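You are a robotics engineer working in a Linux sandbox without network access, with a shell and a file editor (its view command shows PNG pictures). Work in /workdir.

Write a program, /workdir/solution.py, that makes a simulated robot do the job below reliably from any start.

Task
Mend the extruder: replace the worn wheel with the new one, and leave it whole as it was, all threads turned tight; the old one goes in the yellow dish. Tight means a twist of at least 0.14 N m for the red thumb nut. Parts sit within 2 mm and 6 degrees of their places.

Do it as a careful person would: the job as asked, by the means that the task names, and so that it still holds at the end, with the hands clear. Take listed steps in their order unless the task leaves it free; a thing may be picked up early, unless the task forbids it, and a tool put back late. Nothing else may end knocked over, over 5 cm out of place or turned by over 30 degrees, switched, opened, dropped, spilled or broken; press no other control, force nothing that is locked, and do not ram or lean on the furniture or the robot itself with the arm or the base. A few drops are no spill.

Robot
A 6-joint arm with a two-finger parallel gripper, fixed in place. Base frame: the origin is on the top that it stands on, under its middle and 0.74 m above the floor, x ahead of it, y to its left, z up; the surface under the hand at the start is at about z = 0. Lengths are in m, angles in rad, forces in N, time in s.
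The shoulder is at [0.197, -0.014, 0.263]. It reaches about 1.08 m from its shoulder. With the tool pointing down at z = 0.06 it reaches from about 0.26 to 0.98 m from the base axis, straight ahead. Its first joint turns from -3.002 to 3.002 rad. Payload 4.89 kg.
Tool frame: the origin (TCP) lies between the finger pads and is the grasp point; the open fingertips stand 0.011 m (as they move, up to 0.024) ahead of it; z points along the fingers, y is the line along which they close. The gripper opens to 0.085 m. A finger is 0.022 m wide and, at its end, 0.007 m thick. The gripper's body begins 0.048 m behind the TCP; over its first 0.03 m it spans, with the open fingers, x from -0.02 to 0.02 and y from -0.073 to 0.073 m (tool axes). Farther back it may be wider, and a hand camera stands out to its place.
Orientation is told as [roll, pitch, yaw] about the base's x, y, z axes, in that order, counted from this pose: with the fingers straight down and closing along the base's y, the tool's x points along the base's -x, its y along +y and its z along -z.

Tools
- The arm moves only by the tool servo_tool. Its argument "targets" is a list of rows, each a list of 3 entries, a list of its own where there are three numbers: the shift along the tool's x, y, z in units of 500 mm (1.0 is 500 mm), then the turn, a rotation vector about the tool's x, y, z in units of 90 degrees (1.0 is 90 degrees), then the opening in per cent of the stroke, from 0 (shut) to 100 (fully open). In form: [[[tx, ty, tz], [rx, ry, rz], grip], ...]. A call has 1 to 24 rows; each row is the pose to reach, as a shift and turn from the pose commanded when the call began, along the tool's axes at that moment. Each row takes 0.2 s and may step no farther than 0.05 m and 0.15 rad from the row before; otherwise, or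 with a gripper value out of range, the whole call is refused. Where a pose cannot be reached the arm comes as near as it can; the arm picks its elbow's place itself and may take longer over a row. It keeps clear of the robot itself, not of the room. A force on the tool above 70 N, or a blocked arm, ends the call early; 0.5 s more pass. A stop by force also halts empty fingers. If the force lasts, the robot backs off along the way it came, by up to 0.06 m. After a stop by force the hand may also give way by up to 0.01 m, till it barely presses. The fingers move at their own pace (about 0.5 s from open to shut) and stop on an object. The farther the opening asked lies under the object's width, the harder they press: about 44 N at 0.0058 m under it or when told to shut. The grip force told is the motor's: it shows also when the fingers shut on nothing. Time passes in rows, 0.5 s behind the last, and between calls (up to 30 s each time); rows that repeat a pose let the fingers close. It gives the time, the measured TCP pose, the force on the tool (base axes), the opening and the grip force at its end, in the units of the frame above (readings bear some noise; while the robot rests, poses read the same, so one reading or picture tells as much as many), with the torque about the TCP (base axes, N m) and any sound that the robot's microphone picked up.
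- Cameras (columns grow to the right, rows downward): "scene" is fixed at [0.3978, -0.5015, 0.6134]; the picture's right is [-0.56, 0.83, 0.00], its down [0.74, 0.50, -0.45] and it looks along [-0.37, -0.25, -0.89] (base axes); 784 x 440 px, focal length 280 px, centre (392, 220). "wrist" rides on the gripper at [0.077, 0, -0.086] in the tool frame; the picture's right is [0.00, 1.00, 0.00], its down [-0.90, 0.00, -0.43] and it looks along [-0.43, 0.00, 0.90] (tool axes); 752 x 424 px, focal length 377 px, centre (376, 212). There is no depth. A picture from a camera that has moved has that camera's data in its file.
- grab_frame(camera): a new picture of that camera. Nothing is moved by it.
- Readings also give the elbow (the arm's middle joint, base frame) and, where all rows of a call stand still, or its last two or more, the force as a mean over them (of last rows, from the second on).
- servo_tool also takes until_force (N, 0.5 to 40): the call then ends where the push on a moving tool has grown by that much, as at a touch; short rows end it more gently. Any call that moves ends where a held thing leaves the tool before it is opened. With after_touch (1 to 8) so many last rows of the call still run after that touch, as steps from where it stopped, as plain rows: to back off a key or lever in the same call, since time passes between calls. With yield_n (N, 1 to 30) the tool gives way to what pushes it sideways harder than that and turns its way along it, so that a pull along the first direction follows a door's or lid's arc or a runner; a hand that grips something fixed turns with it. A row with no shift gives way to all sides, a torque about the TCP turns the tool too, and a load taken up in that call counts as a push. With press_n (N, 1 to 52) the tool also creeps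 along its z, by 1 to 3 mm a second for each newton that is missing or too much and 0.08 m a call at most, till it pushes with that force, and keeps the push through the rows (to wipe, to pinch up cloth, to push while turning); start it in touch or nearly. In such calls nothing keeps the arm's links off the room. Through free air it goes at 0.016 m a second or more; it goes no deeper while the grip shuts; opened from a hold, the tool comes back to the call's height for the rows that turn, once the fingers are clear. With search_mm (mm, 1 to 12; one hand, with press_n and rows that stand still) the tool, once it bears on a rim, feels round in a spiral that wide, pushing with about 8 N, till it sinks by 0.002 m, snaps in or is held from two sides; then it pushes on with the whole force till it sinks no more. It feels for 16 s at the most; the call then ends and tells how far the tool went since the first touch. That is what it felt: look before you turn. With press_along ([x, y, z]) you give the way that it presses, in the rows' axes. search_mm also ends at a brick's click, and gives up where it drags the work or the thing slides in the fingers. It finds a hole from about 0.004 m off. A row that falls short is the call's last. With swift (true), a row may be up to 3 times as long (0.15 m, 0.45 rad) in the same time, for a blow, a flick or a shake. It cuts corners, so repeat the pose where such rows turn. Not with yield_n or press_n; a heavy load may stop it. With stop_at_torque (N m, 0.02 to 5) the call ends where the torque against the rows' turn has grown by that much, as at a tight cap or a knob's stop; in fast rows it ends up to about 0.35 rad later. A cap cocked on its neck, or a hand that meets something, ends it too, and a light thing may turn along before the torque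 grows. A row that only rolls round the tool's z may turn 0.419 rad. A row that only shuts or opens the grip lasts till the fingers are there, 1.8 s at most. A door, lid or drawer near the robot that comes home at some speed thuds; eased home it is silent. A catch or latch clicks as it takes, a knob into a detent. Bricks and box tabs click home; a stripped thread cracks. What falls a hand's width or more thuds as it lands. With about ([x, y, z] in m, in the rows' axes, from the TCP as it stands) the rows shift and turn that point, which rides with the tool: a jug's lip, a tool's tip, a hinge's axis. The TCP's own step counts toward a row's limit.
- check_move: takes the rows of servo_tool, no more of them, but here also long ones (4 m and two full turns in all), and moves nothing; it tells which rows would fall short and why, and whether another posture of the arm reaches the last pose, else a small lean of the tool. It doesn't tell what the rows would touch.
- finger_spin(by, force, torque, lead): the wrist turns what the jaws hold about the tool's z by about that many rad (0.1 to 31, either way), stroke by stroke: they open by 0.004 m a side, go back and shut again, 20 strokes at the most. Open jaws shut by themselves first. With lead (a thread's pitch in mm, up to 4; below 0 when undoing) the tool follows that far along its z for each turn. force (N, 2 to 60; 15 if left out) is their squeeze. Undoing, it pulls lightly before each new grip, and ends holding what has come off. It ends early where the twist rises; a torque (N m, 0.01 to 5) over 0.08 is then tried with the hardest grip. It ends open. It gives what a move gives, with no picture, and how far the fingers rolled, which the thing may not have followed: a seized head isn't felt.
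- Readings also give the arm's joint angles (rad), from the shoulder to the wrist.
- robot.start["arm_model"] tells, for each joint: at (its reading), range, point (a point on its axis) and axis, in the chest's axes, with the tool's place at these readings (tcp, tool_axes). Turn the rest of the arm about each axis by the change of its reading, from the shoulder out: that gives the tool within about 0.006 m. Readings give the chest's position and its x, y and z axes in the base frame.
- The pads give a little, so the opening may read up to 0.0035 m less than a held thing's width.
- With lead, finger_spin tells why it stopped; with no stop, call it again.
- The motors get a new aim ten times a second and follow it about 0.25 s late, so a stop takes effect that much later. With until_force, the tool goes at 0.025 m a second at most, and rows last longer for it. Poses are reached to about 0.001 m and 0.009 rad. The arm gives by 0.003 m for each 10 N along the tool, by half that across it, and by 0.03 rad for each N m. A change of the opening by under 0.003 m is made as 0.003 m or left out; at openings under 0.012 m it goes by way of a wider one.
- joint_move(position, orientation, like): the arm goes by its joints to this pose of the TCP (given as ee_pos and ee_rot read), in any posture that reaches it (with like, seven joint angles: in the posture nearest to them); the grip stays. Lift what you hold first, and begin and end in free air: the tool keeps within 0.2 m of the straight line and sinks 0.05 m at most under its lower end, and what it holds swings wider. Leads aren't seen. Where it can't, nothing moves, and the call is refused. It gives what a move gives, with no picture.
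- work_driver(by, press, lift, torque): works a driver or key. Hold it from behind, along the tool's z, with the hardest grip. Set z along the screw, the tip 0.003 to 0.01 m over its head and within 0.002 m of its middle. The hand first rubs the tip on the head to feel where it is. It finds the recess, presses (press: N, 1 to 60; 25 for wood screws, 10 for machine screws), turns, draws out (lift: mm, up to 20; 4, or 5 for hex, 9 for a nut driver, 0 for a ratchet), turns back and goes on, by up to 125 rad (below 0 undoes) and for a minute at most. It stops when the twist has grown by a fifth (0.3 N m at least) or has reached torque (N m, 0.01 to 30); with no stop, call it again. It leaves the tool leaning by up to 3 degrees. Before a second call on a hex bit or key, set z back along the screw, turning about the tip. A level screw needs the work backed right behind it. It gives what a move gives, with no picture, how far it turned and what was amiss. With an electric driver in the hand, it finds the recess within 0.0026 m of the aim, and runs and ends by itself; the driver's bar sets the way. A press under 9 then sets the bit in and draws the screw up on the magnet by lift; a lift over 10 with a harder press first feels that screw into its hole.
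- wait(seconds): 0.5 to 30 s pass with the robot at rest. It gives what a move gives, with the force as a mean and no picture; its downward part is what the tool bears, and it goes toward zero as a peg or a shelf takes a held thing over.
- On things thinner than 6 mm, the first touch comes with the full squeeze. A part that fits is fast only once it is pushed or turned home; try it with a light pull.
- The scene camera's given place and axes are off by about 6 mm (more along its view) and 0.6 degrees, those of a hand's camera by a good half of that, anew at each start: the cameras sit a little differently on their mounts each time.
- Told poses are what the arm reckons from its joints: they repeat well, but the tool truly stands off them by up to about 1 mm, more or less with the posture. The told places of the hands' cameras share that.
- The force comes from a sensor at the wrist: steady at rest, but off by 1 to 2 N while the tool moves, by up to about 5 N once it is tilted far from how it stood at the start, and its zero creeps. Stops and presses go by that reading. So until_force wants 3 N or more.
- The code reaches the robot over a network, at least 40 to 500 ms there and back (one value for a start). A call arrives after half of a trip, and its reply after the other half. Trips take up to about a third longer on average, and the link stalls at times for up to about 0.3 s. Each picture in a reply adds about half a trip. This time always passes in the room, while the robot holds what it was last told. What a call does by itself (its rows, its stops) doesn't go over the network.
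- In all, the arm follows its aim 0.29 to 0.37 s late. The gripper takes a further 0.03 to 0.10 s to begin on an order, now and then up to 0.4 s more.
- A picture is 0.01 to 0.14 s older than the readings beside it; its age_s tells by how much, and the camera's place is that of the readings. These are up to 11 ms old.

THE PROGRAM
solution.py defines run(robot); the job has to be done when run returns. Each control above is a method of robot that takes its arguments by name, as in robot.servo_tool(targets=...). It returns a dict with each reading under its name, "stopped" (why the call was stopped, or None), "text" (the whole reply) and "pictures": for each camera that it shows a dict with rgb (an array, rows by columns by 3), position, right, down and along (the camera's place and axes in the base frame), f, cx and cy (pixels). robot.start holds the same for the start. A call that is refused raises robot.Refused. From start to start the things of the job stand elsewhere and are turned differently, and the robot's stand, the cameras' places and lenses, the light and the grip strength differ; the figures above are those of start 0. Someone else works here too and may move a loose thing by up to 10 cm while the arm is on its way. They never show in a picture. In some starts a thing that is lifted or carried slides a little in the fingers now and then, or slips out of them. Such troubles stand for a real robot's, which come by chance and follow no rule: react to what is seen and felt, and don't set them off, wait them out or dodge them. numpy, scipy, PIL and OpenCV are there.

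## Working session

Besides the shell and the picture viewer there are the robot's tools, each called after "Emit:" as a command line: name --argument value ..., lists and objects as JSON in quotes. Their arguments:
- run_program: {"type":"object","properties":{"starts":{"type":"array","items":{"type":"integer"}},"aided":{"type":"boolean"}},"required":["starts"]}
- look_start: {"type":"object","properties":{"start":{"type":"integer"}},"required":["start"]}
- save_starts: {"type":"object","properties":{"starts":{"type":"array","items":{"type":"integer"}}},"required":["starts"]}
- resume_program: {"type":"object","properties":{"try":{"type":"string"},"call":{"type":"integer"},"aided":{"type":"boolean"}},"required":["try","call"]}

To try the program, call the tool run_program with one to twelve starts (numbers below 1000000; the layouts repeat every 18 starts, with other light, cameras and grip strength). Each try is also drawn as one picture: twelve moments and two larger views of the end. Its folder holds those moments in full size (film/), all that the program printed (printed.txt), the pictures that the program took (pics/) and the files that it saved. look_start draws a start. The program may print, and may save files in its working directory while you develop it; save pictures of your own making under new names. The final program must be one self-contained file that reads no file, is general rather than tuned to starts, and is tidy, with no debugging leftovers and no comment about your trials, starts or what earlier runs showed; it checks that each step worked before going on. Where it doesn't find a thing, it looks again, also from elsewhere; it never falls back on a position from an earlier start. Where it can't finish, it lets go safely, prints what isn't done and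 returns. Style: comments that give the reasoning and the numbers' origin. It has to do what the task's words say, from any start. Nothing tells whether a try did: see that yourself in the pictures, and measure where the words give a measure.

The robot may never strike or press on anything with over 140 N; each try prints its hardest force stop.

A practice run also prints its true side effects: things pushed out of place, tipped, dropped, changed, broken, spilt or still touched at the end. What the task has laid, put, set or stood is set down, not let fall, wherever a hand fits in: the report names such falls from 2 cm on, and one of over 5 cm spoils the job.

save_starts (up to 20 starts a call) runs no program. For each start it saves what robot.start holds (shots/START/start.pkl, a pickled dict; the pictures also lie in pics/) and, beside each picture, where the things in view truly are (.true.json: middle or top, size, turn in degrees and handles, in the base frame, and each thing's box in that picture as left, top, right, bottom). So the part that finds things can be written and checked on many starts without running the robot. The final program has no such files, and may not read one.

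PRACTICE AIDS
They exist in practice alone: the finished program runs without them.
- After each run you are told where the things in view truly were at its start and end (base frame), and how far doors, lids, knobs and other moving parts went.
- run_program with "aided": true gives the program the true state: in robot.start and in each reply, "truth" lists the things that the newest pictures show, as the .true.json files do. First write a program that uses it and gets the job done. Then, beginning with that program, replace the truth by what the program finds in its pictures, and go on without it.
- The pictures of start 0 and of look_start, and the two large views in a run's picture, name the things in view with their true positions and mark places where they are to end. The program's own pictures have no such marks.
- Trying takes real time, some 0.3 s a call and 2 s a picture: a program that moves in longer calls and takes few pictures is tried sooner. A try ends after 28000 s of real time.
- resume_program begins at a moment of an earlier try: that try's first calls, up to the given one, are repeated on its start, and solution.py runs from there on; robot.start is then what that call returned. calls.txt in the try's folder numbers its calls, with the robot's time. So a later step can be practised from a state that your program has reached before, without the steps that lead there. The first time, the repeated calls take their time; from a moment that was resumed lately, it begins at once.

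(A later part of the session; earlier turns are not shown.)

```bash
cd /workdir && cat src/p3_arm.py; sed -n 1,330p src/p4_job.py
```

```text
# ---------------------------------------------------------------- the arm

FINGERS_DOWN = np.diag([-1.0, 1.0, -1.0])       # the tool's axes at zero roll, pitch and yaw


def yaw_and_pitch(attitude):
    return np.array([np.arctan2(-attitude[0, 1], attitude[1, 1]), -np.arcsin(attitude[2, 0])])


class Arm:
    """Absolute moves on top of servo_tool, whose rows count from the pose last commanded.

    The hand's axes are x away from the camera, y along the jaws and z up the fingers, so that
    turn(yaw, pitch) is its attitude, and a pitch above zero lifts the camera.
    """

    def __init__(self, robot):
        self.robot, self.reply, self.grip = robot, robot.start, 100.0
        model = robot.start['arm_model']
        self.axis = np.array(robot.start['chest position']) + np.array(model['point'][0])
        # With the fingers down, the tool stands this far beside the plane in which the arm folds.
        self.offset = abs((np.array(model['point'][6]) - model['point'][0]) @ np.array(model['axis'][1]))
        self.aim, self.aim_attitude = self.position, self.attitude

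    @property
    def position(self):
        return np.array(self.reply['ee_pos'])

    @property
    def attitude(self):
        return Rotation.from_euler('xyz', self.reply['ee_rot']).as_matrix()

    @property
    def yaw(self):
        return yaw_and_pitch(self.aim_attitude)[0]

    @property
    def opening(self):
        return self.reply['gripper_width']

    @property
    def squeezing(self):
        return self.opening - 0.085 * self.grip / 100 > 0.003

    def holds(self, part):
        """The pads give, so a held part may read up to 3.5 mm narrower than it is."""
        return self.squeezing and -0.0036 < self.opening - part.width < 0.003

    def bearing(self, place):
        return np.arctan2(place[1] - self.axis[1], place[0] - self.axis[0])

    def distance(self, place):
        return apart(place, self.axis)

    def swing(self, place):
        """The first joint's angle with the fingers down over this place."""
        return self.bearing(place) - np.arcsin(np.minimum(self.offset / self.distance(place), 1.0))

    def can_face(self, place, yaw):
        """Whether the last joint (3.05 rad either way) has that yaw in its range, with some to spare."""
        return np.abs(wrap(yaw - self.swing(place))) < 2.8

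    def rotation(self, place, yaw, pitch):
        """The change of yaw and pitch on the way to a pose, turning the way that keeps the wrist in range."""
        start, swings = yaw_and_pitch(self.aim_attitude), (self.swing(self.aim), self.swing(place))
        change = wrap(swings[1] - swings[0]) + wrap(yaw - swings[1]) - wrap(start[0] - swings[0])
        if np.linalg.norm(place - self.aim) < 0.1 and abs(wrap(change)) < 0.1:
            change = wrap(change)
        return np.array([change, pitch - start[1]])

    def row(self, shift, rotation):
        tool = self.aim_attitude @ FINGERS_DOWN
        target = turn(*yaw_and_pitch(self.aim_attitude) + rotation) @ FINGERS_DOWN
        vector = Rotation.from_matrix(tool.T @ target).as_rotvec()
        if abs(rotation[0]) > np.pi:    # the long way round
            vector *= 1 - 2 * np.pi / np.linalg.norm(vector)
        return [list(shift @ tool / 0.5), list(vector / QUARTER), self.grip]

    def reaches(self, place, yaw, pitch):
        """Whether the hand can go over a place at its present height, and straight down to it."""
        over, rotation = np.r_[place[:2], self.aim[2]] - self.aim, self.rotation(place, yaw, pitch)
        rows = [self.row(share * over, share * rotation) for share in (0.25, 0.5, 0.75, 1)]
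        return 'would fall short' not in self.robot.check_move(targets=rows + [self.row(place - self.aim, rotation)])

    def move(self, place, yaw=None, pitch=None, opening=None, step=0.04, rest=0, **guards):
        """Go straight to a pose; what is left out stays. Returns whether a guard or the arm's reach ended it early."""
        if opening is not None:
            self.grip = float(np.clip(100 * opening / 0.085, 0, 100))
        place, now = np.array(place, float), yaw_and_pitch(self.aim_attitude)
        yaw, pitch = now[0] if yaw is None else yaw, now[1] if pitch is None else pitch
        while True:
            shift, rotation = place - self.aim, self.rotation(place, yaw, pitch)
            # Rows keep under the 0.05 m and 0.15 rad allowed, and a call's turn under half a circle.
            count = int(max(np.ceil(np.linalg.norm(shift) / step), np.ceil(np.linalg.norm(rotation) / 0.125), 1))
            shares = np.arange(1, min(count, 24 - rest) + 1) / count
            rows = [self.row(share * shift, share * rotation) for share in shares]
            self.reply = self.robot.servo_tool(targets=rows + rows[-1:] * (rest if shares[-1] == 1 else 0), **guards)
            stopped = self.reply['stopped'] or ''
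            if 'as much as was asked' in stopped and shift.any():
                # After a touch the commanded pose stays on the move's line.
                self.aim = self.aim + shift * ((self.position - self.aim) @ shift) / (shift @ shift)
                return True
            if stopped or 'press_n' in guards or 'out of reach' in self.reply['text']:
                self.aim, self.aim_attitude = self.position, self.attitude
                if stopped and not guards:
                    raise Setback('a part slipped out of the fingers' if 'left the tool' in stopped else stopped)
                return True
            # The arm lands on a grid of about 1 mm and half a degree, so its readings mend the tally only in part.
            reached = turn(*yaw_and_pitch(self.aim_attitude) + shares[-1] * rotation)
            error = Rotation.from_matrix(reached.T @ self.attitude).as_rotvec()
            self.aim_attitude = reached @ Rotation.from_rotvec(0.3 * error).as_matrix()
            self.aim = 0.7 * (self.aim + shares[-1] * shift) + 0.3 * self.position
            if shares[-1] == 1:
                return False

    def rise(self, z, step=0.02):
        if self.aim[2] < z - 0.002:
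            self.move([self.aim[0], self.aim[1], z], step=step)

    def lower(self, z, force, step=0.002):
        """Go straight down to z; returns whether something was touched on the way."""
        return self.move([self.aim[0], self.aim[1], z], step=step, until_force=force)

    def sweep(self, place, yaw):
        """Go to a place around the base rather than across it, at the greater of the two heights."""
        z = max(self.aim[2], place[2])
        self.rise(z)
        first, span = self.bearing(self.aim), self.bearing(place) - self.bearing(self.aim)
        legs, near = int(abs(span) / 0.6) + 1, self.distance(self.aim)
        for share in np.arange(1, legs) / legs:
            radius, angle = near + share * (self.distance(place) - near), first + share * span
            self.move([self.axis[0] + radius * np.cos(angle), self.axis[1] + radius * np.sin(angle), z], angle, 0.0)
        if z > place[2] + 0.01:
            self.move([place[0], place[1], z], yaw, 0.0)
        self.move(place, yaw, 0.0, rest=1)

    def settle(self, place, yaw, pitch):
        """Come to rest on the grid point nearest to a place."""
        for _ in range(4):
            if self.move(place, yaw, pitch, step=0.02, rest=1) or apart(self.position, place) < 0.0006:
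                break

    def jaws(self, opening):
        self.grip = float(np.clip(100 * opening / 0.085, 0, 100))
        self.reply = self.robot.servo_tool(targets=[[[0, 0, 0], [0, 0, 0], self.grip]])

    def spin(self, **how):
        """Call finger_spin, and return why it stopped."""
        self.reply = self.robot.finger_spin(**how)
        self.grip = max(100 * (self.opening - SQUEEZE * (self.reply['finger_force'] > 5)) / 0.085, 0.0)
        self.aim, self.aim_attitude = self.position, self.attitude
        return self.reply['stopped'] or ''


# ---------------------------------------------------------------- the job

class Eyes:
    """Where things are: the hand camera, its calibration, and what it has last seen."""

    def __init__(self, robot):
        self.robot, self.arm = robot, Arm(robot)
        self.mount, self.cast = np.zeros(6), 1.0                    # the hand camera's errors
        self.extruder = np.array([0, 0, PLATE_THICKNESS, 0, 0.0])   # its pose, refreshed at every step
        self.bench, self.open_table = None, None
        self.fitted = {FAR_NUT, NEAR_NUT, COVER, WORN_WHEEL}        # the parts that are on the extruder
        self.last_seen = {}                                         # the loose ones, as last seen or left
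        self.dish_place = None                                      # where the dish stood at first

    def level(self, height):
        return self.extruder[2] + height

    def at(self, x, z=0.0):
        return posed([x, 0.0, z], self.extruder)

    def home(self, part):
        """The pose of a part on its seat."""
        return np.r_[self.at(part.x, part.seat + part.height / 2), self.extruder[3], 0.0]

    def yaws(self, place, *turns):
        return [yaw for yaw in self.extruder[3] + np.array(turns) if self.arm.can_face(place, yaw)]

    def travel(self, place, yaw, pitch=0.0, opening=None, rest=0):
        """Up, across above the extruder's height, and down. The fingers open or shut only while they are above it."""
        self.arm.rise(self.level(CARRY))
        over = np.r_[place[:2], max(self.level(CARRY), place[2])]
        self.arm.move(over, yaw, pitch, opening, rest=rest)
        if over[2] > place[2]:
            self.arm.move(place, yaw, pitch)

    def look(self):
        picture = self.robot.grab_frame(camera='wrist')['pictures']['wrist']
        fingers = [box(*ends) @ self.arm.attitude.T + self.arm.position for ends in finger_boxes(self.arm.opening)]
        return View(picture, self.mount, self.cast, fingers)

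    def corrected(self, views):
        return [View(view.picture, self.mount, self.cast, view.fingers) for view in views]

    def look_from(self, place, height, yaw):
        """Empty fingers open wide, out of the picture's middle."""
        opening = None if self.arm.squeezing else 0.085
        self.travel([place[0], place[1], self.level(height)], yaw, opening=opening, rest=2)
        return self.look()

    def overview(self):
        return [self.look_from(self.extruder, WIDE, self.yaws(self.extruder, QUARTER, -QUARTER)[0])]

    def from_both_sides(self, x=0.0, height=WIDE):
        return [self.look_from(self.at(x), height, yaw) for yaw in self.yaws(self.at(x), -QUARTER, QUARTER)]

    # -------- finding the extruder and calibrating the camera on it

    def places_to_search(self):
        """The dish lies by the extruder and shows best from afar; then red pairs, then all the reach ahead."""
        arm = self.arm
        pictures = [self.robot.grab_frame(camera='scene')['pictures']['scene'], *self.robot.start['pictures'].values()]
        views = [self.look()] + [View(picture) for picture in pictures]
        places = [place for sizes in ((0.08, 0.102), (0.06, 0.12)) for view in views
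                  for place in view.blobs('yellow', 0.025, *sizes)]
        places += [pose[:3] for view in views for pose in nut_pairs(view)] + [arm.position]
        angles = sorted(np.arange(-2, 2.1, 0.8), key=lambda angle: abs(angle - arm.bearing(arm.position)))
        places += [arm.axis + 0.55 * turn(angle)[:, 0] for angle in angles]
        tried = []
        for place in places:
            reachable = 0.2 < arm.distance(place) < 0.95 and abs(arm.bearing(place)) < 2.4
            if reachable and all(apart(place, other) > 0.12 for other in tried):
                tried.append(place)
                yield arm.axis + np.clip(arm.distance(place), 0.42, 0.75) * turn(arm.bearing(place))[:, 0]

    def fit_mount(self, views, *stages):
        """Fit the extruder's pose and the camera's mount together, and return how well its worst part matches.

        Views from opposite sides tell the two apart. The mount is held stiffly to the 3 to 5 mm and
        0.006 rad that it may be off, since the points of one edge err together. Each stage names the
        solids to use, and how far to look for their edges.
        """
        def scene(values):
            return [(view, camera, posed(solid, values), colour) for view in views
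                    for camera in [Camera(view.picture, values[5:])] for solid, colour in solids]

        spread = [0.005, 0.005, 0, 0.05, 0] + [0.003, 0.003, 0.005] + [0.006] * 3
        values = np.r_[self.extruder, self.mount]
        for solids, reaches in stages:
            values, matches = fit(scene, values, spread, reaches, stiffness=2)
        match = min(mean_match(column) for column in matches.reshape(len(views), -1).T)
        if match > 0.45:
            self.extruder, self.mount = values[:5], values[5:]
        return match

    def find_extruder(self):
        """The leaflet shows the extruder life-size, but only the real one fits from opposite sides."""
        self.arm.rise(SEARCH)
        for place in self.places_to_search():
            found = []
            for side in (0, QUARTER, -QUARTER):
                self.arm.sweep([place[0], place[1], SEARCH], self.arm.bearing(place) + side)
                view = self.look()
                found += [fit_solids([view], ASSEMBLED, pose, [0.005, 0.005, 0, 0.1, 0], (4, 2.5))
                          for pose in nut_pairs(view)]
            tried = []
            for pose, match in sorted(found, key=lambda item: -item[1]):
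                reachable = 0.28 < self.arm.distance(pose) < 0.9
                if match < 0.35 or not reachable or any(apart(pose, other) < 0.03 for other in tried):
                    continue
                tried.append(pose)
                self.extruder, views = pose, []
                # Not all from over its middle, where its turn and the camera's would look alike.
                for x, side in ((0.10, -QUARTER), (0.05, 0), (0, QUARTER)):
                    for yaw in self.yaws(self.at(x), side):
                        self.arm.sweep(self.at(x, WIDE), yaw)
                        views.append(self.look())
                self.cast = self.cast * Bench(pose, 1).cast(views)
                views = self.corrected(views)
                # The nuts go first: nothing near them is red, so they are caught from farthest off.
                if self.fit_mount(views, (ASSEMBLED[:2], (30, 20)), (ASSEMBLED, (14, 7, 4, 2.5))) > 0.45:
                    return views
        raise Setback('the extruder was not found')

    def survey(self):
        """A touch on the cover gives the true height; close views then fix the camera to a few tenths of a mm."""
        wide = self.find_extruder()
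        expected = self.level(NUT_SEAT) + fingertip(0)
        self.travel(self.at(0, CARRY), self.yaws(self.extruder, QUARTER, -QUARTER)[0], opening=0.0)
        if self.arm.lower(expected + 0.012, 4, step=0.004) or not self.arm.lower(expected - 0.015, 4, step=0.001):
            raise Setback('the cover is not where it was seen')
        self.extruder[2] += self.arm.position[2] - expected
        close = [self.look_from(self.extruder, CARRY + 0.005, yaw)
                 for yaw in self.yaws(self.extruder, QUARTER, 0, -QUARTER)]
        if self.fit_mount(close + wide, (ASSEMBLED, (12, 6, 3, 2.5))) <= 0.45:
            raise Setback('the extruder does not look as it should')
        close, wide = self.corrected(close), self.corrected(wide)
        cap = box((-0.003,) * 3, (0.003,) * 3)
        blue = {end: sum(view.share('blue', posed(cap + FITTING * [end, side, 1], self.extruder))
                         for view in close + wide for side in (-1, 1)) for end in (-1, 1)}
        self.bench = Bench(self.extruder, max(blue, key=blue.get))
        self.open_table = self.bench.open_table(wide)
        for part in (DISH, NEW_WHEEL):
            for pose in self.spot(part, wide, 0.45)[:1]:
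                self.last_seen[part] = pose
        self.dish_place = self.last_seen.get(DISH)

    # -------- the extruder's state

    def inspect(self):
        """Look at the extruder from its end and its side, and find its pose anew: it has 1 mm of play in its nest."""
        yaws = sorted(self.yaws(self.extruder, 0, QUARTER, -QUARTER)[:2], key=lambda yaw: abs(wrap(yaw - self.arm.yaw)))
        views = [self.look_from(self.extruder, CARRY + 0.005, yaw) for yaw in yaws]
        pose, match = max((fit_solids(views, [solid], self.extruder, [0.002, 0.002, 0, 0.02, 0])
                           for solid in (on_extruder(COVER), (DECK, 'orange'))), key=lambda item: item[1])
        if match > 0.55:
            self.extruder = pose
        return views

    def on_pin(self, part, views):
        """The part's pose if it is over its pins, be it on its seat or held up above it; else None."""
        # Brass mirrors the deck, so of the new wheel only the top face counts.
        solid = part.solid[part.solid[:, 2] > 0] if part is NEW_WHEEL else part.solid
        home, free = self.home(part), 0.03 * (not part.round)
        highest = part.pin_top - part.seat
        best, best_match = None, 0.5
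        for lift, pitch in itertools.product(np.arange(0, highest, 0.004), (0,) if part.round else (0, -0.12, 0.12)):
            pose, match = fit_solids(views, [(solid, part.colour)], home + [0, 0, lift, 0, pitch],
                                     [0.001, 0.001, 0.002, free, free], (5, 3, 2.5))
            if (match > best_match and apart(pose, home) < 0.003 and -0.002 < pose[2] - home[2] < highest + 0.001
                    and coloured_as(part, pose, views)):
                best, best_match = pose, match
            if best_match > 0.75:
                break
        (self.fitted.discard if best is None else self.fitted.add)(part)
        return best

    def seated(self, part, pose):
        """The task allows 2 mm; 0.03 rad lifts the cover's end by about as much."""
        return pose is not None and pose[2] - self.home(part)[2] < 0.002 and abs(pose[4]) < 0.03

    def mouth_of_thread(self, nut, views):
        """Where a loose nut rests on its stud. The cover has play on the studs, so the stud itself is sought."""
        stud, match = fit_solids(views, [(cylinder(STUD_RADIUS, NUT_SEAT, STUD_TOP), 'steel')],
                                 np.r_[self.at(nut.x), 0, 0], [0.001, 0.001, 0, 0, 0], (4, 2.5))
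        place = stud if match > 0.5 else self.at(nut.x)
        return np.r_[place[:2], self.level(THREAD_START + nut.height / 2), self.extruder[3], 0.0]

    # -------- loose parts

    def spot(self, part, views, least):
        """Poses at which the part matches at least so well, the likeliest first."""
        bench, before = self.bench, self.last_seen.get(part)
        # The extruder's own dark foot and motor are ruled out, as far as the part could not lie there.
        taken = bench.under(self.extruder, *((0.10, 0.046) if part.round else (0.15, 0.12)))
        region, guesses = self.open_table & ~taken, []
        # The dish's shaded corners look like brass, and must not use up the guesses.
        if part is NEW_WHEEL and DISH in self.last_seen:
            in_dish = bench.under(self.last_seen[DISH], DISH.length, DISH.width)
            region, guesses = region & ~in_dish, bench.likely_poses(part, views, DISH_FLOOR, in_dish, 5)
        guesses += bench.likely_poses(part, views, 0.0, region, 5)
        if part.round and (part in NUTS) == (COVER in self.fitted):
            guesses += bench.likely_poses(part, views, part.seat, bench.under(self.extruder, 0.105, 0.052), 2)
        twins = [self.home(nut) if nut in self.fitted else self.last_seen.get(nut)
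                 for nut in NUTS if part in NUTS and nut is not part]
        found = []
        for guess in guesses:
            pose, match = fit_any_way_up(part, views, guess)
            if (match > least and abs(pose[2] - guess[2]) < 0.016 and coloured_as(part, pose, views)
                    and all(twin is None or apart(pose, twin) > 0.012 for twin in twins)):
                if part in NUTS and not pose[4] and upside_down(pose, guess[2], before):
                    pose = turned_over(pose)
                if before is not None:
                    match -= apart(pose, before)
                    if not part.round:
                        # Both ends look alike; the one nearest to the last known keeps the cover as it was.
                        pose[3] = before[3] + wrap(2 * (pose[3] - before[3])) / 2
                found.append((match, pose))
        return [pose for _, pose in sorted(found, key=lambda item: -item[0])]

    def look_closely(self, place):
        """Two views at right angles, with the camera neither behind the extruder nor out by the leaflet."""
        def drawback(yaw):
            line = np.array(place[:3]) - np.outer([0, 0.03, 0.06, 0.1], turn(yaw)[:, 0])
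            cells = self.bench.cells(line)
            behind = (np.abs(self.bench.X[cells]) < 0.06) & (np.abs(self.bench.Y[cells]) < 0.033)
            return 9 * behind[1:3].any() + 90 * max(self.bench.past_edge[cells][3] - 0.03, 0)

        yaws = sorted(self.yaws(place, 0, QUARTER, -QUARTER, np.pi),
                      key=lambda yaw: drawback(yaw) + abs(wrap(yaw - self.arm.yaw)))
        second = next(yaw for yaw in yaws[1:] if abs(wrap(yaw - yaws[0])) < 2)
        return [self.look_from(place, CLOSE, yaw) for yaw in (yaws[0], second)]

    def places_to_look(self, part):
        """Where the part was last seen, then wherever wide views from several sides suggest."""
        if part in self.last_seen:
            yield self.last_seen[part]
        for x in (0.0, 0.17, -0.08):
            yield from self.spot(part, self.from_both_sides(x), 0.4)[:2]

    def find(self, part):
        """A loose thing's pose, and close views of it from right above."""
        for place in self.places_to_look(part):
            for _ in range(2):
                views = self.look_closely(place)
                # A cover that lies flat matches by 0.9 or more; below 0.8 it is on a slant.
                poses = self.spot(part, views, {DISH: 0.5, COVER: 0.8}.get(part, 0.6))
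                if not poses:
                    break
                if apart(poses[0], place) < 0.04:
                    self.last_seen[part] = poses[0]
                    return poses[0], views
                place = poses[0]
        raise Setback(f'the {part.name} was not found')


class Hands(Eyes):
    """Taking, carrying and setting down."""

    def __init__(self, robot):
        super().__init__(robot)
        self.held = None            # the part in the fingers,
        self.in_hand = None         # its pose in the hand's axes,
        self.in_hand_match = 0.0    # and how well the picture matched that pose when it was taken
        self.way_back = {}          # where parts stood on the plate when they were last picked up
        self.tried_at = []          # where the hand has already set about freeing the cover

    @staticmethod
    def grip_offset(part, part_pitch=0.0, pitch=0.0, ahead=0.0):
        """Where a part's middle is to be in the hand's axes: the lowest corner of the pads just clears its support."""
        above_tips = part.half_height(part_pitch) - TIP_GAP - 0.011 * abs(np.sin(pitch))
        # Pitched pads hold a standing part well only toward that corner.
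        ahead += 0.011 * pitch * abs(np.cos(part_pitch))
        return np.array([ahead, 0.0, above_tips]) @ turn(0, pitch) - fingertip(part.width) * UP

    @staticmethod
    def hand_points(part, offset, pitch):
        """The underside of the open hand, from the middle of the part."""
        return underside(hand_around(part.width), pitch) - turn(0, pitch) @ offset

    def relief(self, views, ignore=()):
        """What stands on the bench, but for some solids. Glare can hide a small part, so those last seen count."""
        loose = [pose for part, pose in self.last_seen.items() if part.round and part not in {self.held, *self.fitted}
                 and all(apart(pose, solid.mean(axis=0)) > 0.01 for solid in ignore)]
        bare = self.bench.bare(views, ignore)
        return Relief(self.bench, self.bench.heights(bare, self.fitted, self.last_seen.get(DISH), loose))

    def free_spot(self, part, views, pitch=0.0, ahead=0.0):
        """A pose for the part on bare plate, near by, with room for the hand both level and at that pitch."""
        arm, bench = self.arm, self.bench
        relief = self.relief(views)
        places = bench.points(part.height / 2)[::5, ::5][bench.past_edge[::5, ::5] < -0.015]
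        # A pitched hand leans outward or to the right, where its wrist stays off the table and the leaflet.
        yaws = self.extruder[3] + np.array([0, -QUARTER] if pitch else [0, QUARTER, -QUARTER])
        half = np.array([part.length, part.width, part.height - 0.002]) / 2
        fenced = Relief(bench, np.where(bench.past_edge > -0.004, 1, relief.heights))
        for_part = fenced.room(underside([(-half, half)]), places, yaws)
        hand = np.vstack([self.hand_points(part, self.grip_offset(part, 0, lean, shift), lean)
                          for lean, shift in {(0.0, 0.0), (pitch, ahead)}])
        for_hand = relief.room(hand, places, yaws)
        # The shoulder passes close by the leaflet as the arm swings right, so spots to the right cost extra.
        cost = (np.maximum(apart(places.T, self.extruder), 0.1 + part.length)
                + 1.5 * np.maximum(arm.swing(self.extruder) - arm.swing(places.T), 0)
                + 4 * np.maximum(0.028 - for_part, 0) + 6 * np.maximum(0.016 - for_hand, 0)
                + 100 * np.maximum(0.006 - np.minimum(for_part, for_hand), 0) + 0.02 * np.arange(len(yaws))[:, None])
        cost[~arm.can_face(places.T, yaws[:, None]) | (arm.distance(places.T) < NEAREST)
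             | (arm.distance(places.T) > 0.9 - 0.24 * np.sin(pitch))] = np.inf
        k, i = np.unravel_index(cost.argmin(), cost.shape)
        return np.r_[places[i], yaws[k], 0.0]

    def best_grip(self, part, pose, views, ahead=0.0, wanted=0.0):
        """The hand's yaw, pitch and room at a loose part: in reach, clear of things, and near the wanted pitch."""
        relief = self.relief(views, [posed(part.solid, pose)])
        if part.round and abs(np.sin(pose[4])) < 0.5:
            turns = np.arange(-11, 12) * np.pi / 12
            yaws, costs = self.extruder[3] + turns, 0.0005 * np.abs(turns)
        else:
            yaws, costs = pose[3] + np.array([0, np.pi]), np.array([0, 0.008 * (part not in WHEELS)])
        grips = []
        for pitch in {wanted, 0.6 * wanted, 0.0, 0.2, 0.4} if part.round else {0.0}:
            offset = self.grip_offset(part, pose[4], pitch, ahead)
            gaps = relief.room(self.hand_points(part, offset, pitch), pose[None, :3], yaws)[:, 0]
            # 4 mm of room are needed, and more is welcome.
            merits = (np.minimum(gaps, 0.004) + np.minimum(gaps, 0.016) / 4
                      - costs - 0.009 * abs(pitch - wanted) - 0.003 * (pitch > 0))
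            grips += [(merit, gap, yaw, pitch, pose[:3] - turn(yaw, pitch) @ offset)
                      for merit, gap, yaw in zip(merits, gaps, yaws)]
        for _, gap, yaw, pitch, tcp in sorted(grips, key=lambda grip: -grip[0]):
            if self.arm.can_face(tcp, yaw) and self.arm.reaches(tcp, yaw, pitch):
                return yaw, pitch, gap
```

```bash
cd /workdir && sed -n 330,800p src/p4_job.py
```

```text
                return yaw, pitch, gap
        raise Setback(f'the {part.name} is out of reach')

    def grasp_at(self, part, tcp, yaw, pitch, opening, depth):
        """Come down around a part, by that depth from its top, and shut the fingers on it."""
        above = tcp + (depth + 0.012) * UP
        self.travel(above, yaw, pitch, opening)
        self.arm.settle(above, yaw, pitch)
        if self.arm.lower(tcp[2], 5, step=0.003) and self.arm.position[2] > tcp[2] + 0.003:
            raise Setback(f'something is in the way of the fingers at the {part.name}')
        self.arm.jaws(part.width - SQUEEZE)
        if not self.arm.holds(part):
            raise Setback(f'the fingers missed the {part.name}')

    def grasp(self, part, pose, yaw, pitch=0.0, ahead=0.0):
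        tcp = pose[:3] - turn(yaw, pitch) @ self.grip_offset(part, pose[4], pitch, ahead)
        self.grasp_at(part, tcp, yaw, pitch, part.width + ROOMY, 2 * part.half_height(pose[4]))

    def take(self, part, pose, yaw, pitch=0.0, ahead=0.0):
        """Grasp a part, and note just how it sits in the fingers."""
        self.grasp(part, pose, yaw, pitch, ahead)
        # A pitch counts the other way when the hand faces a part's other end; a wheel is alike both ways up.
        lean = pose[4] * np.sign(np.cos(yaw - pose[3])) if part not in WHEELS else pose[4]
        lean -= 2 * np.pi * (lean > 1) + pitch
        self.held, self.in_hand = part, np.r_[((pose[:3] - self.arm.position) @ self.arm.attitude) * [1, 0, 1], 0, lean]
        view = self.look_in_hand()
        seen, self.in_hand_match = self.fit_held(view, self.in_hand, slid=False)
        if self.in_hand_match > 0.45:
            self.in_hand = seen
        # From this near, the place of the bore's dark mouth shows for sure which way up a nut is.
        if part in NUTS and not lean and (view.share('dark', posed(part.mouth(-1), turned_over(seen)))
                                          > view.share('dark', posed(part.mouth(1), seen))):
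            self.in_hand = turned_over(seen)
            raise Setback(f'the {part.name} is upside down')

    def look_in_hand(self):
        view = self.look()
        view.camera.refer_to(self.arm.position, self.arm.attitude)
        return view

    def fit_held(self, view, guess, slid):
        """One picture tells depth poorly, so depth and lean stay as known unless the part has slid."""
        return fit_loose(self.held, [view], guess, [0.003, 0.0003, 0.003 * slid, 0, 0.15 * slid], (8, 4, 2.5))

    def follow_slide(self):
        """See whether the held part has slid in the fingers, and if so where to. Returns whether its pose is known."""
        view = self.look_in_hand()
        pose, match = self.fit_held(view, self.in_hand, slid=False)
        if abs(pose[0] - self.in_hand[0]) < 0.0008 and match > max(self.in_hand_match - 0.25, 0.45):
            return True
        starts = [self.in_hand + [0, 0, dz, 0, lean] for dz in (0, -0.004, 0.004) for lean in (0, -0.3, 0.3)]
        # Of two poses that look alike, the one nearer to the old is the likelier.
        pose, match = max((self.fit_held(view, start, slid=True) for start in starts),
                          key=lambda item: item[1] - 15 * np.linalg.norm((item[0] - self.in_hand)[:3]))
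        if match > 0.55:
            self.in_hand, self.in_hand_match = pose, match
        return match > 0.55

    def check_hold(self):
        if not self.arm.holds(self.held):
            raise Setback(f'the {self.held.name} slipped out of the fingers')

    def hand_for(self, pose, most=0.3):
        """The hand's place and pitch that stand the held part at a pose, or as upright as `most` pitch can."""
        pitch = np.clip(-self.in_hand[4], -0.3, most)
        lift = self.held.half_height(pitch + self.in_hand[4]) - self.held.height / 2
        return pose[:3] + lift * UP - turn(pose[3], pitch) @ self.in_hand[:3], pitch

    def draw_out(self):
        """Draw the held part from under the deck and the guides; lifted there, it would tip the extruder."""
        body = posed(lattice(self.held.solid.min(axis=0), self.held.solid.max(axis=0), 0.004), self.in_hand)
        body = (body @ self.arm.attitude.T + self.arm.position - self.extruder[:3]) @ turn(self.extruder[3])
        way, length = turn(np.arctan2(body[:, 1].mean(), body[:, 0].mean()))[:, 0], 0.0
        while np.all(np.abs(body + length * way) < OVERHANG, axis=1).any():
            length += 0.005
        if length:
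            self.arm.move(self.arm.aim + length * turn(self.extruder[3]) @ way + 0.006 * UP, step=0.001, until_force=5)

    def carry(self, pose, clearance, most=0.3):
        """Lift the held part gently over the extruder's height, and bring it above a pose."""
        self.draw_out()
        tcp, pitch = self.hand_for(pose, most)
        hangs = self.held.half_height(self.in_hand[4]) - self.in_hand[2]
        self.arm.rise(self.level(max(CARRY, STUD_TOP + 0.014 + hangs)), step=0.012)
        self.check_hold()
        self.arm.move([tcp[0], tcp[1], self.arm.aim[2]], pose[3], pitch, step=0.025)
        self.check_hold()
        self.arm.move(tcp + clearance * UP, pose[3], pitch, step=0.02)
        self.check_hold()

    def release(self):
        if self.arm.squeezing:
            self.arm.jaws(self.arm.opening + ROOMY)
            if self.held is COVER_ON_EDGE:
                # The hand cannot lay it over; one finger tips it by its top, and the other keeps out of its way.
                self.arm.rise(self.level(COVER.width - 0.010) + fingertip(COVER.width + ROOMY))
                self.arm.jaws(COVER.width + ROOMY)
                self.arm.move(self.arm.aim + COVER.width * turn(self.arm.yaw)[:, 1], until_force=5)
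        self.held = None
        self.arm.rise(self.level(CARRY))

    def put_down(self, pose, most=0.3, early=0.010):
        """Set the held part down by touch, and let go once it stands, unless it touches more than `early` too high."""
        self.carry(pose, 0.030, most)
        self.follow_slide()
        tcp, pitch = self.hand_for(pose, most)
        self.arm.move(tcp + 0.022 * UP, pose[3], pitch)
        self.arm.lower(tcp[2] - 0.014, 4)
        self.check_hold()
        if self.arm.position[2] > tcp[2] + early:
            raise Setback(f'something is in the way under the {self.held.name}')
        self.last_seen[self.held] = pose + [0, 0, 0, 0, pitch + self.in_hand[4]]
        self.release()

    def empty_hand(self):
        """Set down what the fingers still hold, or note where it has left them."""
        if self.held and self.arm.holds(self.held):
            spot = self.way_back.pop(self.held, None)
            if spot is None:
                spot = self.free_spot(self.held, self.from_both_sides(0.14, CLOSE))
            self.put_down(spot, early=np.inf)
        elif self.held:
            self.last_seen[self.held] = np.r_[self.arm.position[:2], self.level(0), self.arm.yaw, 0.0]
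        self.release()

    def slanting_grips(self, middle, axes, body, relief):
        """The grips with room for a level hand on the cover, across its width or its thickness, the best first."""
        grips = []
        for (part, across), side, along, bite in itertools.product(zip((COVER, COVER_ON_EDGE), axes.T[1:]), (-1, 1),
                                                                   np.linspace(-0.04, 0.04, 9), (0.008, 0.002)):
            yaw, tips = np.arctan2(across[1], across[0]) + side * QUARTER, middle + along * axes[:, 0]
            # The tips go past the middle of the lower side, and open around all that stands between them.
            floor = self.level(min(relief.top(tips), 0) + TIP_GAP)
            tips[2] = max(tips[2] - abs(across[2]) * part.width / 2 - bite, floor)
            x, y, z = ((body - tips) @ turn(yaw)).T
            between = y[(np.abs(x) < 0.014) & (z > -0.005)]
            # Jaws that meet a side at over 50 degrees skid off it, and the palm is 70 mm above the tips.
            if abs(across[2]) > 0.76 or not len(between) or np.ptp(between) + ROOMY > 0.085 or z.max() > 0.064:
                continue
            opening = np.ptp(between) + ROOMY
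            tcp = tips + turn(yaw) @ [0, (between.min() + between.max()) / 2, fingertip(part.width)]
            gap = relief.room(underside(hand_around(np.ptp(between))), tcp[None], [yaw])[0, 0]
            length = axes[:, 0] @ turn(yaw)
            lean = -np.arctan(length[2] / length[0])
            # Best is a roomy grip square to the sides and near the middle, from which pitching lays the cover flat.
            merit = (min(gap, 0.012) / 2 + bite / 2 - 0.008 * across[2] ** 2 - 0.04 * abs(along)
                     - 0.002 * (part is COVER_ON_EDGE) - 0.002 * max(lean, 0))
            if gap > 0.001 and self.arm.can_face(tcp, yaw):
                grips.append((merit, part, tcp, yaw, opening, z.max(), lean))
        return [grip[1:] for grip in sorted(grips, key=lambda grip: -grip[0])]

    def lift_cover_out(self, middle, grips, views):
        """Take the cover by the first grip in reach and lay it on a free spot; returns whether it got hold of it."""
        for part, tcp, yaw, opening, depth, lean in grips:
            if self.arm.reaches(tcp, yaw, 0.0):
                spot = self.free_spot(COVER, views, np.clip(-lean, 0, PITCH_FORTH), (middle - tcp) @ turn(yaw)[:, 0])
                try:
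                    self.grasp_at(part, tcp, yaw, 0.0, opening, depth)
                except Setback:
                    self.release()
                    return False
                self.held, self.in_hand_match, self.last_seen[COVER] = part, 0.0, spot
                self.in_hand = np.r_[((middle - self.arm.position) @ self.arm.attitude) * [1, 0, 1], 0, lean]
                # On edge, it is stood beside the spot that it is then tipped onto.
                beside = np.array([0, -1, 1]) * (part.height - COVER.height) / 2
                self.put_down(np.r_[posed(beside, spot), spot[3:]], PITCH_FORTH, early=np.inf)
                return True
        return False

    def openness(self, pose, relief):
        """The room that the open hand would have at the cover, if that lay flat at a pose."""
        middle = np.r_[pose[:2], self.level(COVER.height / 2)]
        holds = middle + np.outer(np.linspace(-0.03, 0.03, 7), turn(pose[3])[:, 0])
        gaps = relief.room(self.hand_points(COVER, self.grip_offset(COVER), 0.0), holds, pose[3] + np.array([0, np.pi]))
        # One hold with 8 mm is enough, and more of them are safer. Its middle has to stay on the plate and in reach.
        astray = max(self.bench.past_edge[self.bench.cells(middle)] + 0.02, NEAREST - self.arm.distance(middle), 0)
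        return np.minimum(gaps, 0.008).max() + 0.3 * np.minimum(gaps, 0.008).mean() - astray

    def cover_pushes(self, pose, body, relief):
        """Pushes square to the cover's sides, as (gain, the fingertips' start, their way, the relief after it)."""
        middle = pose[:3]
        for axes in map(turn, pose[3] + np.arange(4) * QUARTER):
            x, y, z = ((body - middle) @ axes).T
            for aside in np.array([0, -0.7, 0.7]) * y.max():
                # The fingers reach 14 mm from their middle; they come down 4 mm before the face in their lane.
                ahead = x + (np.abs(y - aside) > 0.014)
                face = ahead < ahead.min() + 0.002
                tips = middle + axes @ [ahead.min() - 0.018, aside, z[face].mean() - 0.002]
                tips[2] = max(tips[2], self.level(TIP_GAP))
                # Friction acts about 30 mm from the cover's middle, so a push that passes it by also turns it.
                shift, spin = np.array([0.03 ** 2, -aside]) / (0.03 ** 2 + aside ** 2)
                lengths = np.arange(0, 0.045 if aside else 0.105, 0.01)
                moves = [np.r_[middle + length * shift * axes[:, 0], length * spin, 0] for length in lengths]
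                inside = np.array([np.mean(relief.gaps(posed(body - middle, move) + 0.002 * UP) < 0) for move in moves])
                for length, move, shoved in list(zip(lengths, moves, np.maximum.accumulate(inside) - inside[0]))[2:]:
                    gain = self.openness(move + [0, 0, 0, pose[3], 0], relief) - 0.25 * shoved
                    yield gain, tips, (length + 0.010) * axes[:, 0], relief

    def dish_pushes(self, pose, body, views):
        """The same for pushes on the dish's walls from within. They keep it well inside the 5 cm that it may move."""
        bench, dish = self.bench, self.last_seen[DISH]
        bare = bench.bare(views, [body, posed(DISH.solid, dish)])
        others = bench.heights(bare, self.fitted) > 0
        for side, size in enumerate((DISH.length, DISH.width) * 2):
            way = turn(dish[3] + side * QUARTER)[:, 0]
            moved = dish + np.r_[0.025 * way, 0, 0]
            if apart(moved, self.dish_place) < 0.035 and apart(moved, pose) > apart(dish, pose):
                shoved = others[bench.under(moved, DISH.length, DISH.width)].mean()
                after = Relief(bench, bench.heights(bare, self.fitted, moved))
                # Only the thin tips dip in, between the wall and the worn wheel's place.
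                tips = np.r_[dish[:2], self.level(DISH.height - 0.005)] + (size / 2 - DISH_WALL - 0.015) * way
                yield self.openness(pose, after) - 0.25 * shoved - 0.002, tips, 0.029 * way, after

    def tries_at(self, place):
        return sum(apart(place, earlier) < 0.008 for earlier in self.tried_at)

    def clear_around(self, body, views):
        """Set aside one small part that lies within a finger's room of the cover; returns whether there was one."""
        for part in (*NUTS, NEW_WHEEL):
            for pose in () if part in self.fitted else self.spot(part, views, 0.45)[:1]:
                if apart(body.T, pose).min() < part.width / 2 + 0.025 and not self.tries_at(pose):
                    self.tried_at.append(pose)
                    self.last_seen[part], spot = pose, self.free_spot(part, views)
                    self.pick_up(part)
                    self.put_down(spot)
                    return True
        return False

    def push_apart(self, pose, body, views, relief):
        """Push the cover or the dish with shut fingers, so that the open ones will fit around the cover."""
        hand, pushes = underside(finger_boxes(0) + BODY_BOXES), list(self.cover_pushes(pose, body, relief))
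        if self.dish_place is not None:
            pushes += self.dish_pushes(pose, body, views)
        plans = []
        for gain, tips, way, after in pushes:
            start = tips + fingertip(0) * UP
            lane = start + np.outer(np.linspace(0, 0.8, 9), way)
            yaws = np.arctan2(way[1], way[0]) + np.arange(4) * QUARTER
            gaps = np.minimum(relief.room(hand, lane[:1], yaws), after.room(hand, lane, yaws)).min(axis=1)
            # The fingers' flat sides push better than their sloping backs, and a push tried before has not helped.
            merits = (gain + 20 * np.minimum(gaps - 0.001, 0) - 0.02 * np.linalg.norm(way)
                      - 0.005 * (np.arange(4) % 2) - 0.01 * self.tries_at(start) - ~self.arm.can_face(start, yaws))
            plans.append((merits.max(), start, way, yaws[merits.argmax()]))
        _, start, way, yaw = max(plans, key=lambda plan: plan[0])
        self.tried_at.append(start)
        self.travel(np.r_[start[:2], max(body[:, 2].max() + fingertip(0), start[2] + 0.01) + 0.012], yaw, opening=0.0)
        if not self.arm.lower(start[2], 4):
            self.arm.move(start + way, step=0.001, until_force=8)
        self.release()

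    def lay_out_cover(self):
        """Bring the cover from where it leans, stands or is hemmed in after a fall to lie flat in the open."""
        # The robot's own body is dark too, and overhangs the near end of the plate.
        region = (self.bench.past_edge < 0) & (self.arm.distance(self.bench.points(0.0).T).T > NEAREST)
        for _ in range(6):
            views = self.from_both_sides(-0.06) + self.from_both_sides(0.1)
            middle, axes, match = self.bench.slanting_cover(views, region)
            # Half of its outline may lie under the deck or on the dark foot.
            if match < 0.5:
                raise Setback('the cover was not found')
            for dish in self.spot(DISH, views, 0.45)[:1]:
                self.last_seen[DISH] = dish
            pose = self.last_seen[COVER] = np.r_[middle, np.arctan2(axes[1, 0], axes[0, 0]), 0.0]
            body = lattice(COVER.solid[0], COVER.solid[-1], 0.003) @ axes.T + middle
            relief = self.relief(views, [body])
            if self.lift_cover_out(middle, self.slanting_grips(middle, axes, body, relief), views):
                return
            if not self.clear_around(body, views):
                self.push_apart(pose, body, views, relief)

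    def find(self, part):
        """As the eyes find it; a cover that lies flat nowhere is laid out first."""
        try:
            return super().find(part)
        except Setback:
            if part is not COVER:
                raise
        self.lay_out_cover()
        return super().find(part)

    def pick_up(self, part, ahead=0.0, upright=True):
        """Find a loose part and take it with a level hand.

        One that has toppled is rolled on by pitching the hand, till it tips upright as it is set down;
        one that only a leaning hand gets at is moved to a free spot first. Turning a nut over takes two rolls.
        """
        for _ in range(5):
            pose, views = self.find(part)
            # The height of what it lies on is known better than pictures tell its own.
            support = self.relief(views, [posed(part.solid, pose)]).top(pose[:3])
            if abs(pose[2] - self.level(support + part.half_height(pose[4]))) < 0.003:
                pose[2] = self.level(support + part.half_height(pose[4]))
            toppled = abs(pose[4]) > 1
            yaw, pitch, room = self.best_grip(part, pose, views, ahead)
            if part is COVER and room < 0.001:
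                self.lay_out_cover()
                continue
            if not (upright and (toppled or pitch)):
                if support == 0:
                    self.way_back[part] = np.r_[pose[:2], self.level(part.height / 2), yaw, 0.0]
                return self.take(part, pose, yaw, pitch, ahead)
            views += self.from_both_sides()
            yaw, pitch, _ = self.best_grip(part, pose, views, wanted=PITCH_BACK * toppled)
            most = PITCH_FORTH if toppled else pitch
            spot = self.free_spot(part, views, most)
            self.take(part, pose, yaw, pitch)
            self.put_down(spot, most)
        raise Setback(f'the {part.name} could not be set upright in the open')

    def thread_on(self, pose, force):
        """Lower the held part over its pins to a pose, feeling for them if it lands on their tips."""
        part = self.held
        depth = self.level(part.pin_top) - (pose[2] - part.height / 2)
        self.carry(pose, depth + 0.010)
        if not self.follow_slide() or abs(self.in_hand[4]) > 0.12 or np.any(
                np.abs(self.in_hand[:3] - self.grip_offset(part, ahead=self.ahead(part))) > [0.004, 0.002, 0.006]):
            raise Setback(f'the {part.name} has slid too far in the fingers')
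        tcp, pitch = self.hand_for(pose)
        self.arm.settle(tcp + (depth + 0.005) * UP, pose[3], pitch)
        for feel in (False, True):
            if feel:
                self.arm.move(self.arm.aim, rest=2, press_n=force, search_mm=3)
                self.check_hold()
            self.arm.lower(tcp[2] - 0.002, force, step=0.001)
            self.check_hold()
            if self.arm.position[2] - tcp[2] < depth - 0.003:
                return
        raise Setback(f'the {part.name} did not go over its pin')

    def ahead(self, part):
        return self.bench.facing * WHEEL_AHEAD * (part in WHEELS)


class Job(Hands):
    """The steps. Each may be begun again after a setback, since it starts from what it sees."""

    def spin_nut(self, nut, ending, **how):
        """Turn the nut till finger_spin tells that ending. The thread has 6.5 turns, and a call makes 2 or 3."""
        self.held = None
        for _ in range(5):
            stopped = self.arm.spin(force=40, **how)
            if ending in stopped:
                return
            if 'nothing' in stopped:
                break
            if apart(self.at(nut.x), self.arm.position) > 0.0015:
                self.arm.move(np.r_[self.at(nut.x)[:2], self.arm.aim[2]], pitch=0.0)
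        raise Setback(f'the {nut.name} does not follow the fingers')

    def lift_off(self, part, pose):
        """Take a part from its pins into the hand; a nut is unscrewed for that."""
        if part in NUTS:
            self.grasp(part, pose, pose[3])
            self.spin_nut(part, 'come off', by=-31, lead=-THREAD_PITCH)
            self.held, self.in_hand, self.in_hand_match = part, np.r_[self.grip_offset(part), 0, 0], 0.0
        else:
            self.take(part, pose, pose[3], ahead=self.ahead(part))
        self.fitted.discard(part)

    def out_of_the_way(self, pose):
        """Whether a part that has slipped lies neither on the extruder nor in the dish."""
        return pose[2] < self.level(0.02) and apart(pose, self.last_seen.get(DISH, pose)) > DISH.length / 2

    def take_off(self, part):
        spot = self.free_spot(part, self.overview())
        pose = self.on_pin(part, self.inspect())
        if pose is not None:
            self.lift_off(part, pose)
        elif self.out_of_the_way(self.find(part)[0]):
            return
        else:
            self.pick_up(part)
        self.put_down(spot)

    def worn_wheel_in_dish(self):
        wheel, views = self.find(WORN_WHEEL)
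        dish = (self.spot(DISH, views, 0.5) or [None])[0]
        return dish is not None and np.all(np.abs((wheel - dish)[:3] @ turn(dish[3])) < [0.036, 0.029, 0.006])

    def scrap(self):
        dish = self.find(DISH)[0]
        pose = None if COVER in self.fitted else self.on_pin(WORN_WHEEL, self.inspect())
        if pose is None:
            self.pick_up(WORN_WHEEL, upright=False)
        else:
            self.lift_off(WORN_WHEEL, pose)
        self.put_down(np.r_[dish[:2], self.level(DISH_FLOOR + WORN_WHEEL.height / 2), self.extruder[3], 0.0], most=0)
        if not self.worn_wheel_in_dish():
            raise Setback('the worn wheel is not in the dish')

    def put_on(self, part):
        """Bring a wheel or the cover down on its seat, or screw a nut down till it is tight."""
        views = self.inspect()
        pose = self.on_pin(part, views)
        if pose is None:
            target = self.mouth_of_thread(part, views) if part in NUTS else self.home(part)
            self.pick_up(part, self.ahead(part))
            # A nut only has to be set on; the others are pushed home.
            self.thread_on(target, 6 if part in NUTS else 12)
            self.last_seen[part] = target
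            # Spinning needs the hand on the stud's axis; after a slide or a search it takes a new grip.
            if part in NUTS and (apart(self.arm.position, target) > 0.0015 or abs(self.in_hand[4]) > 0.03
                                 or abs(self.in_hand[2] - self.grip_offset(part)[2]) > 0.002):
                self.release()
                self.grasp(part, target, target[3])
        elif part in NUTS:
            self.grasp(part, pose, pose[3])
        if part in NUTS:
            self.spin_nut(part, 'torque asked', by=31, lead=THREAD_PITCH, torque=TIGHTEN_TO)
        self.release()
        pose = self.on_pin(part, self.inspect())
        if not self.seated(part, pose):
            if pose is not None:
                self.lift_off(part, pose)
            raise Setback(f'the {part.name} is not down on its seat')

    def check_dish(self):
        if not self.worn_wheel_in_dish():
            self.scrap()

    def steps(self):
        return [('find the extruder', self.survey),
                ('take off the far nut', self.take_off, FAR_NUT),
                ('take off the near nut', self.take_off, NEAR_NUT),
                ('take off the cover', self.take_off, COVER),
                ('put the worn wheel in the dish', self.scrap),
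                ('fit the new wheel', self.put_on, NEW_WHEEL),
                ('fit the cover', self.put_on, COVER),
                ('screw on the near nut', self.put_on, NEAR_NUT),
                ('screw on the far nut', self.put_on, FAR_NUT),
                ('try the near nut again, now that the cover has settled', self.put_on, NEAR_NUT),
                ('see that the worn wheel is still in the dish', self.check_dish)]

    def attempt(self, step, *args):
        """Returns whether the step was done."""
        for _ in range(TRIES):
            try:
                self.empty_hand()
                step(*args)
                return True
            except (Setback, self.robot.Refused) as setback:
                print(f'Setback: {setback}.')
        return False

    def stand_clear(self):
        """Rise and swing left, which takes the shoulder away from the leaflet."""
        self.arm.rise(SEARCH)
        angle = self.arm.bearing(self.arm.aim) + 0.4
        place = self.arm.axis + max(self.arm.distance(self.arm.aim), 0.5) * turn(angle)[:, 0]
        self.arm.sweep([place[0], place[1], SEARCH], angle)


def run(robot):
    job = Job(robot)
    to_do = job.steps()
    while to_do and job.attempt(*to_do[0][1:]):
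        to_do.pop(0)
    job.attempt(job.stand_clear)
    if to_do:
        print(f'Not done: {"; ".join(step[0] for step in to_do)}.')
    else:
        print('Done: the new wheel is in, the cover is on, both nuts are tight and the worn wheel is in the dish.')
```

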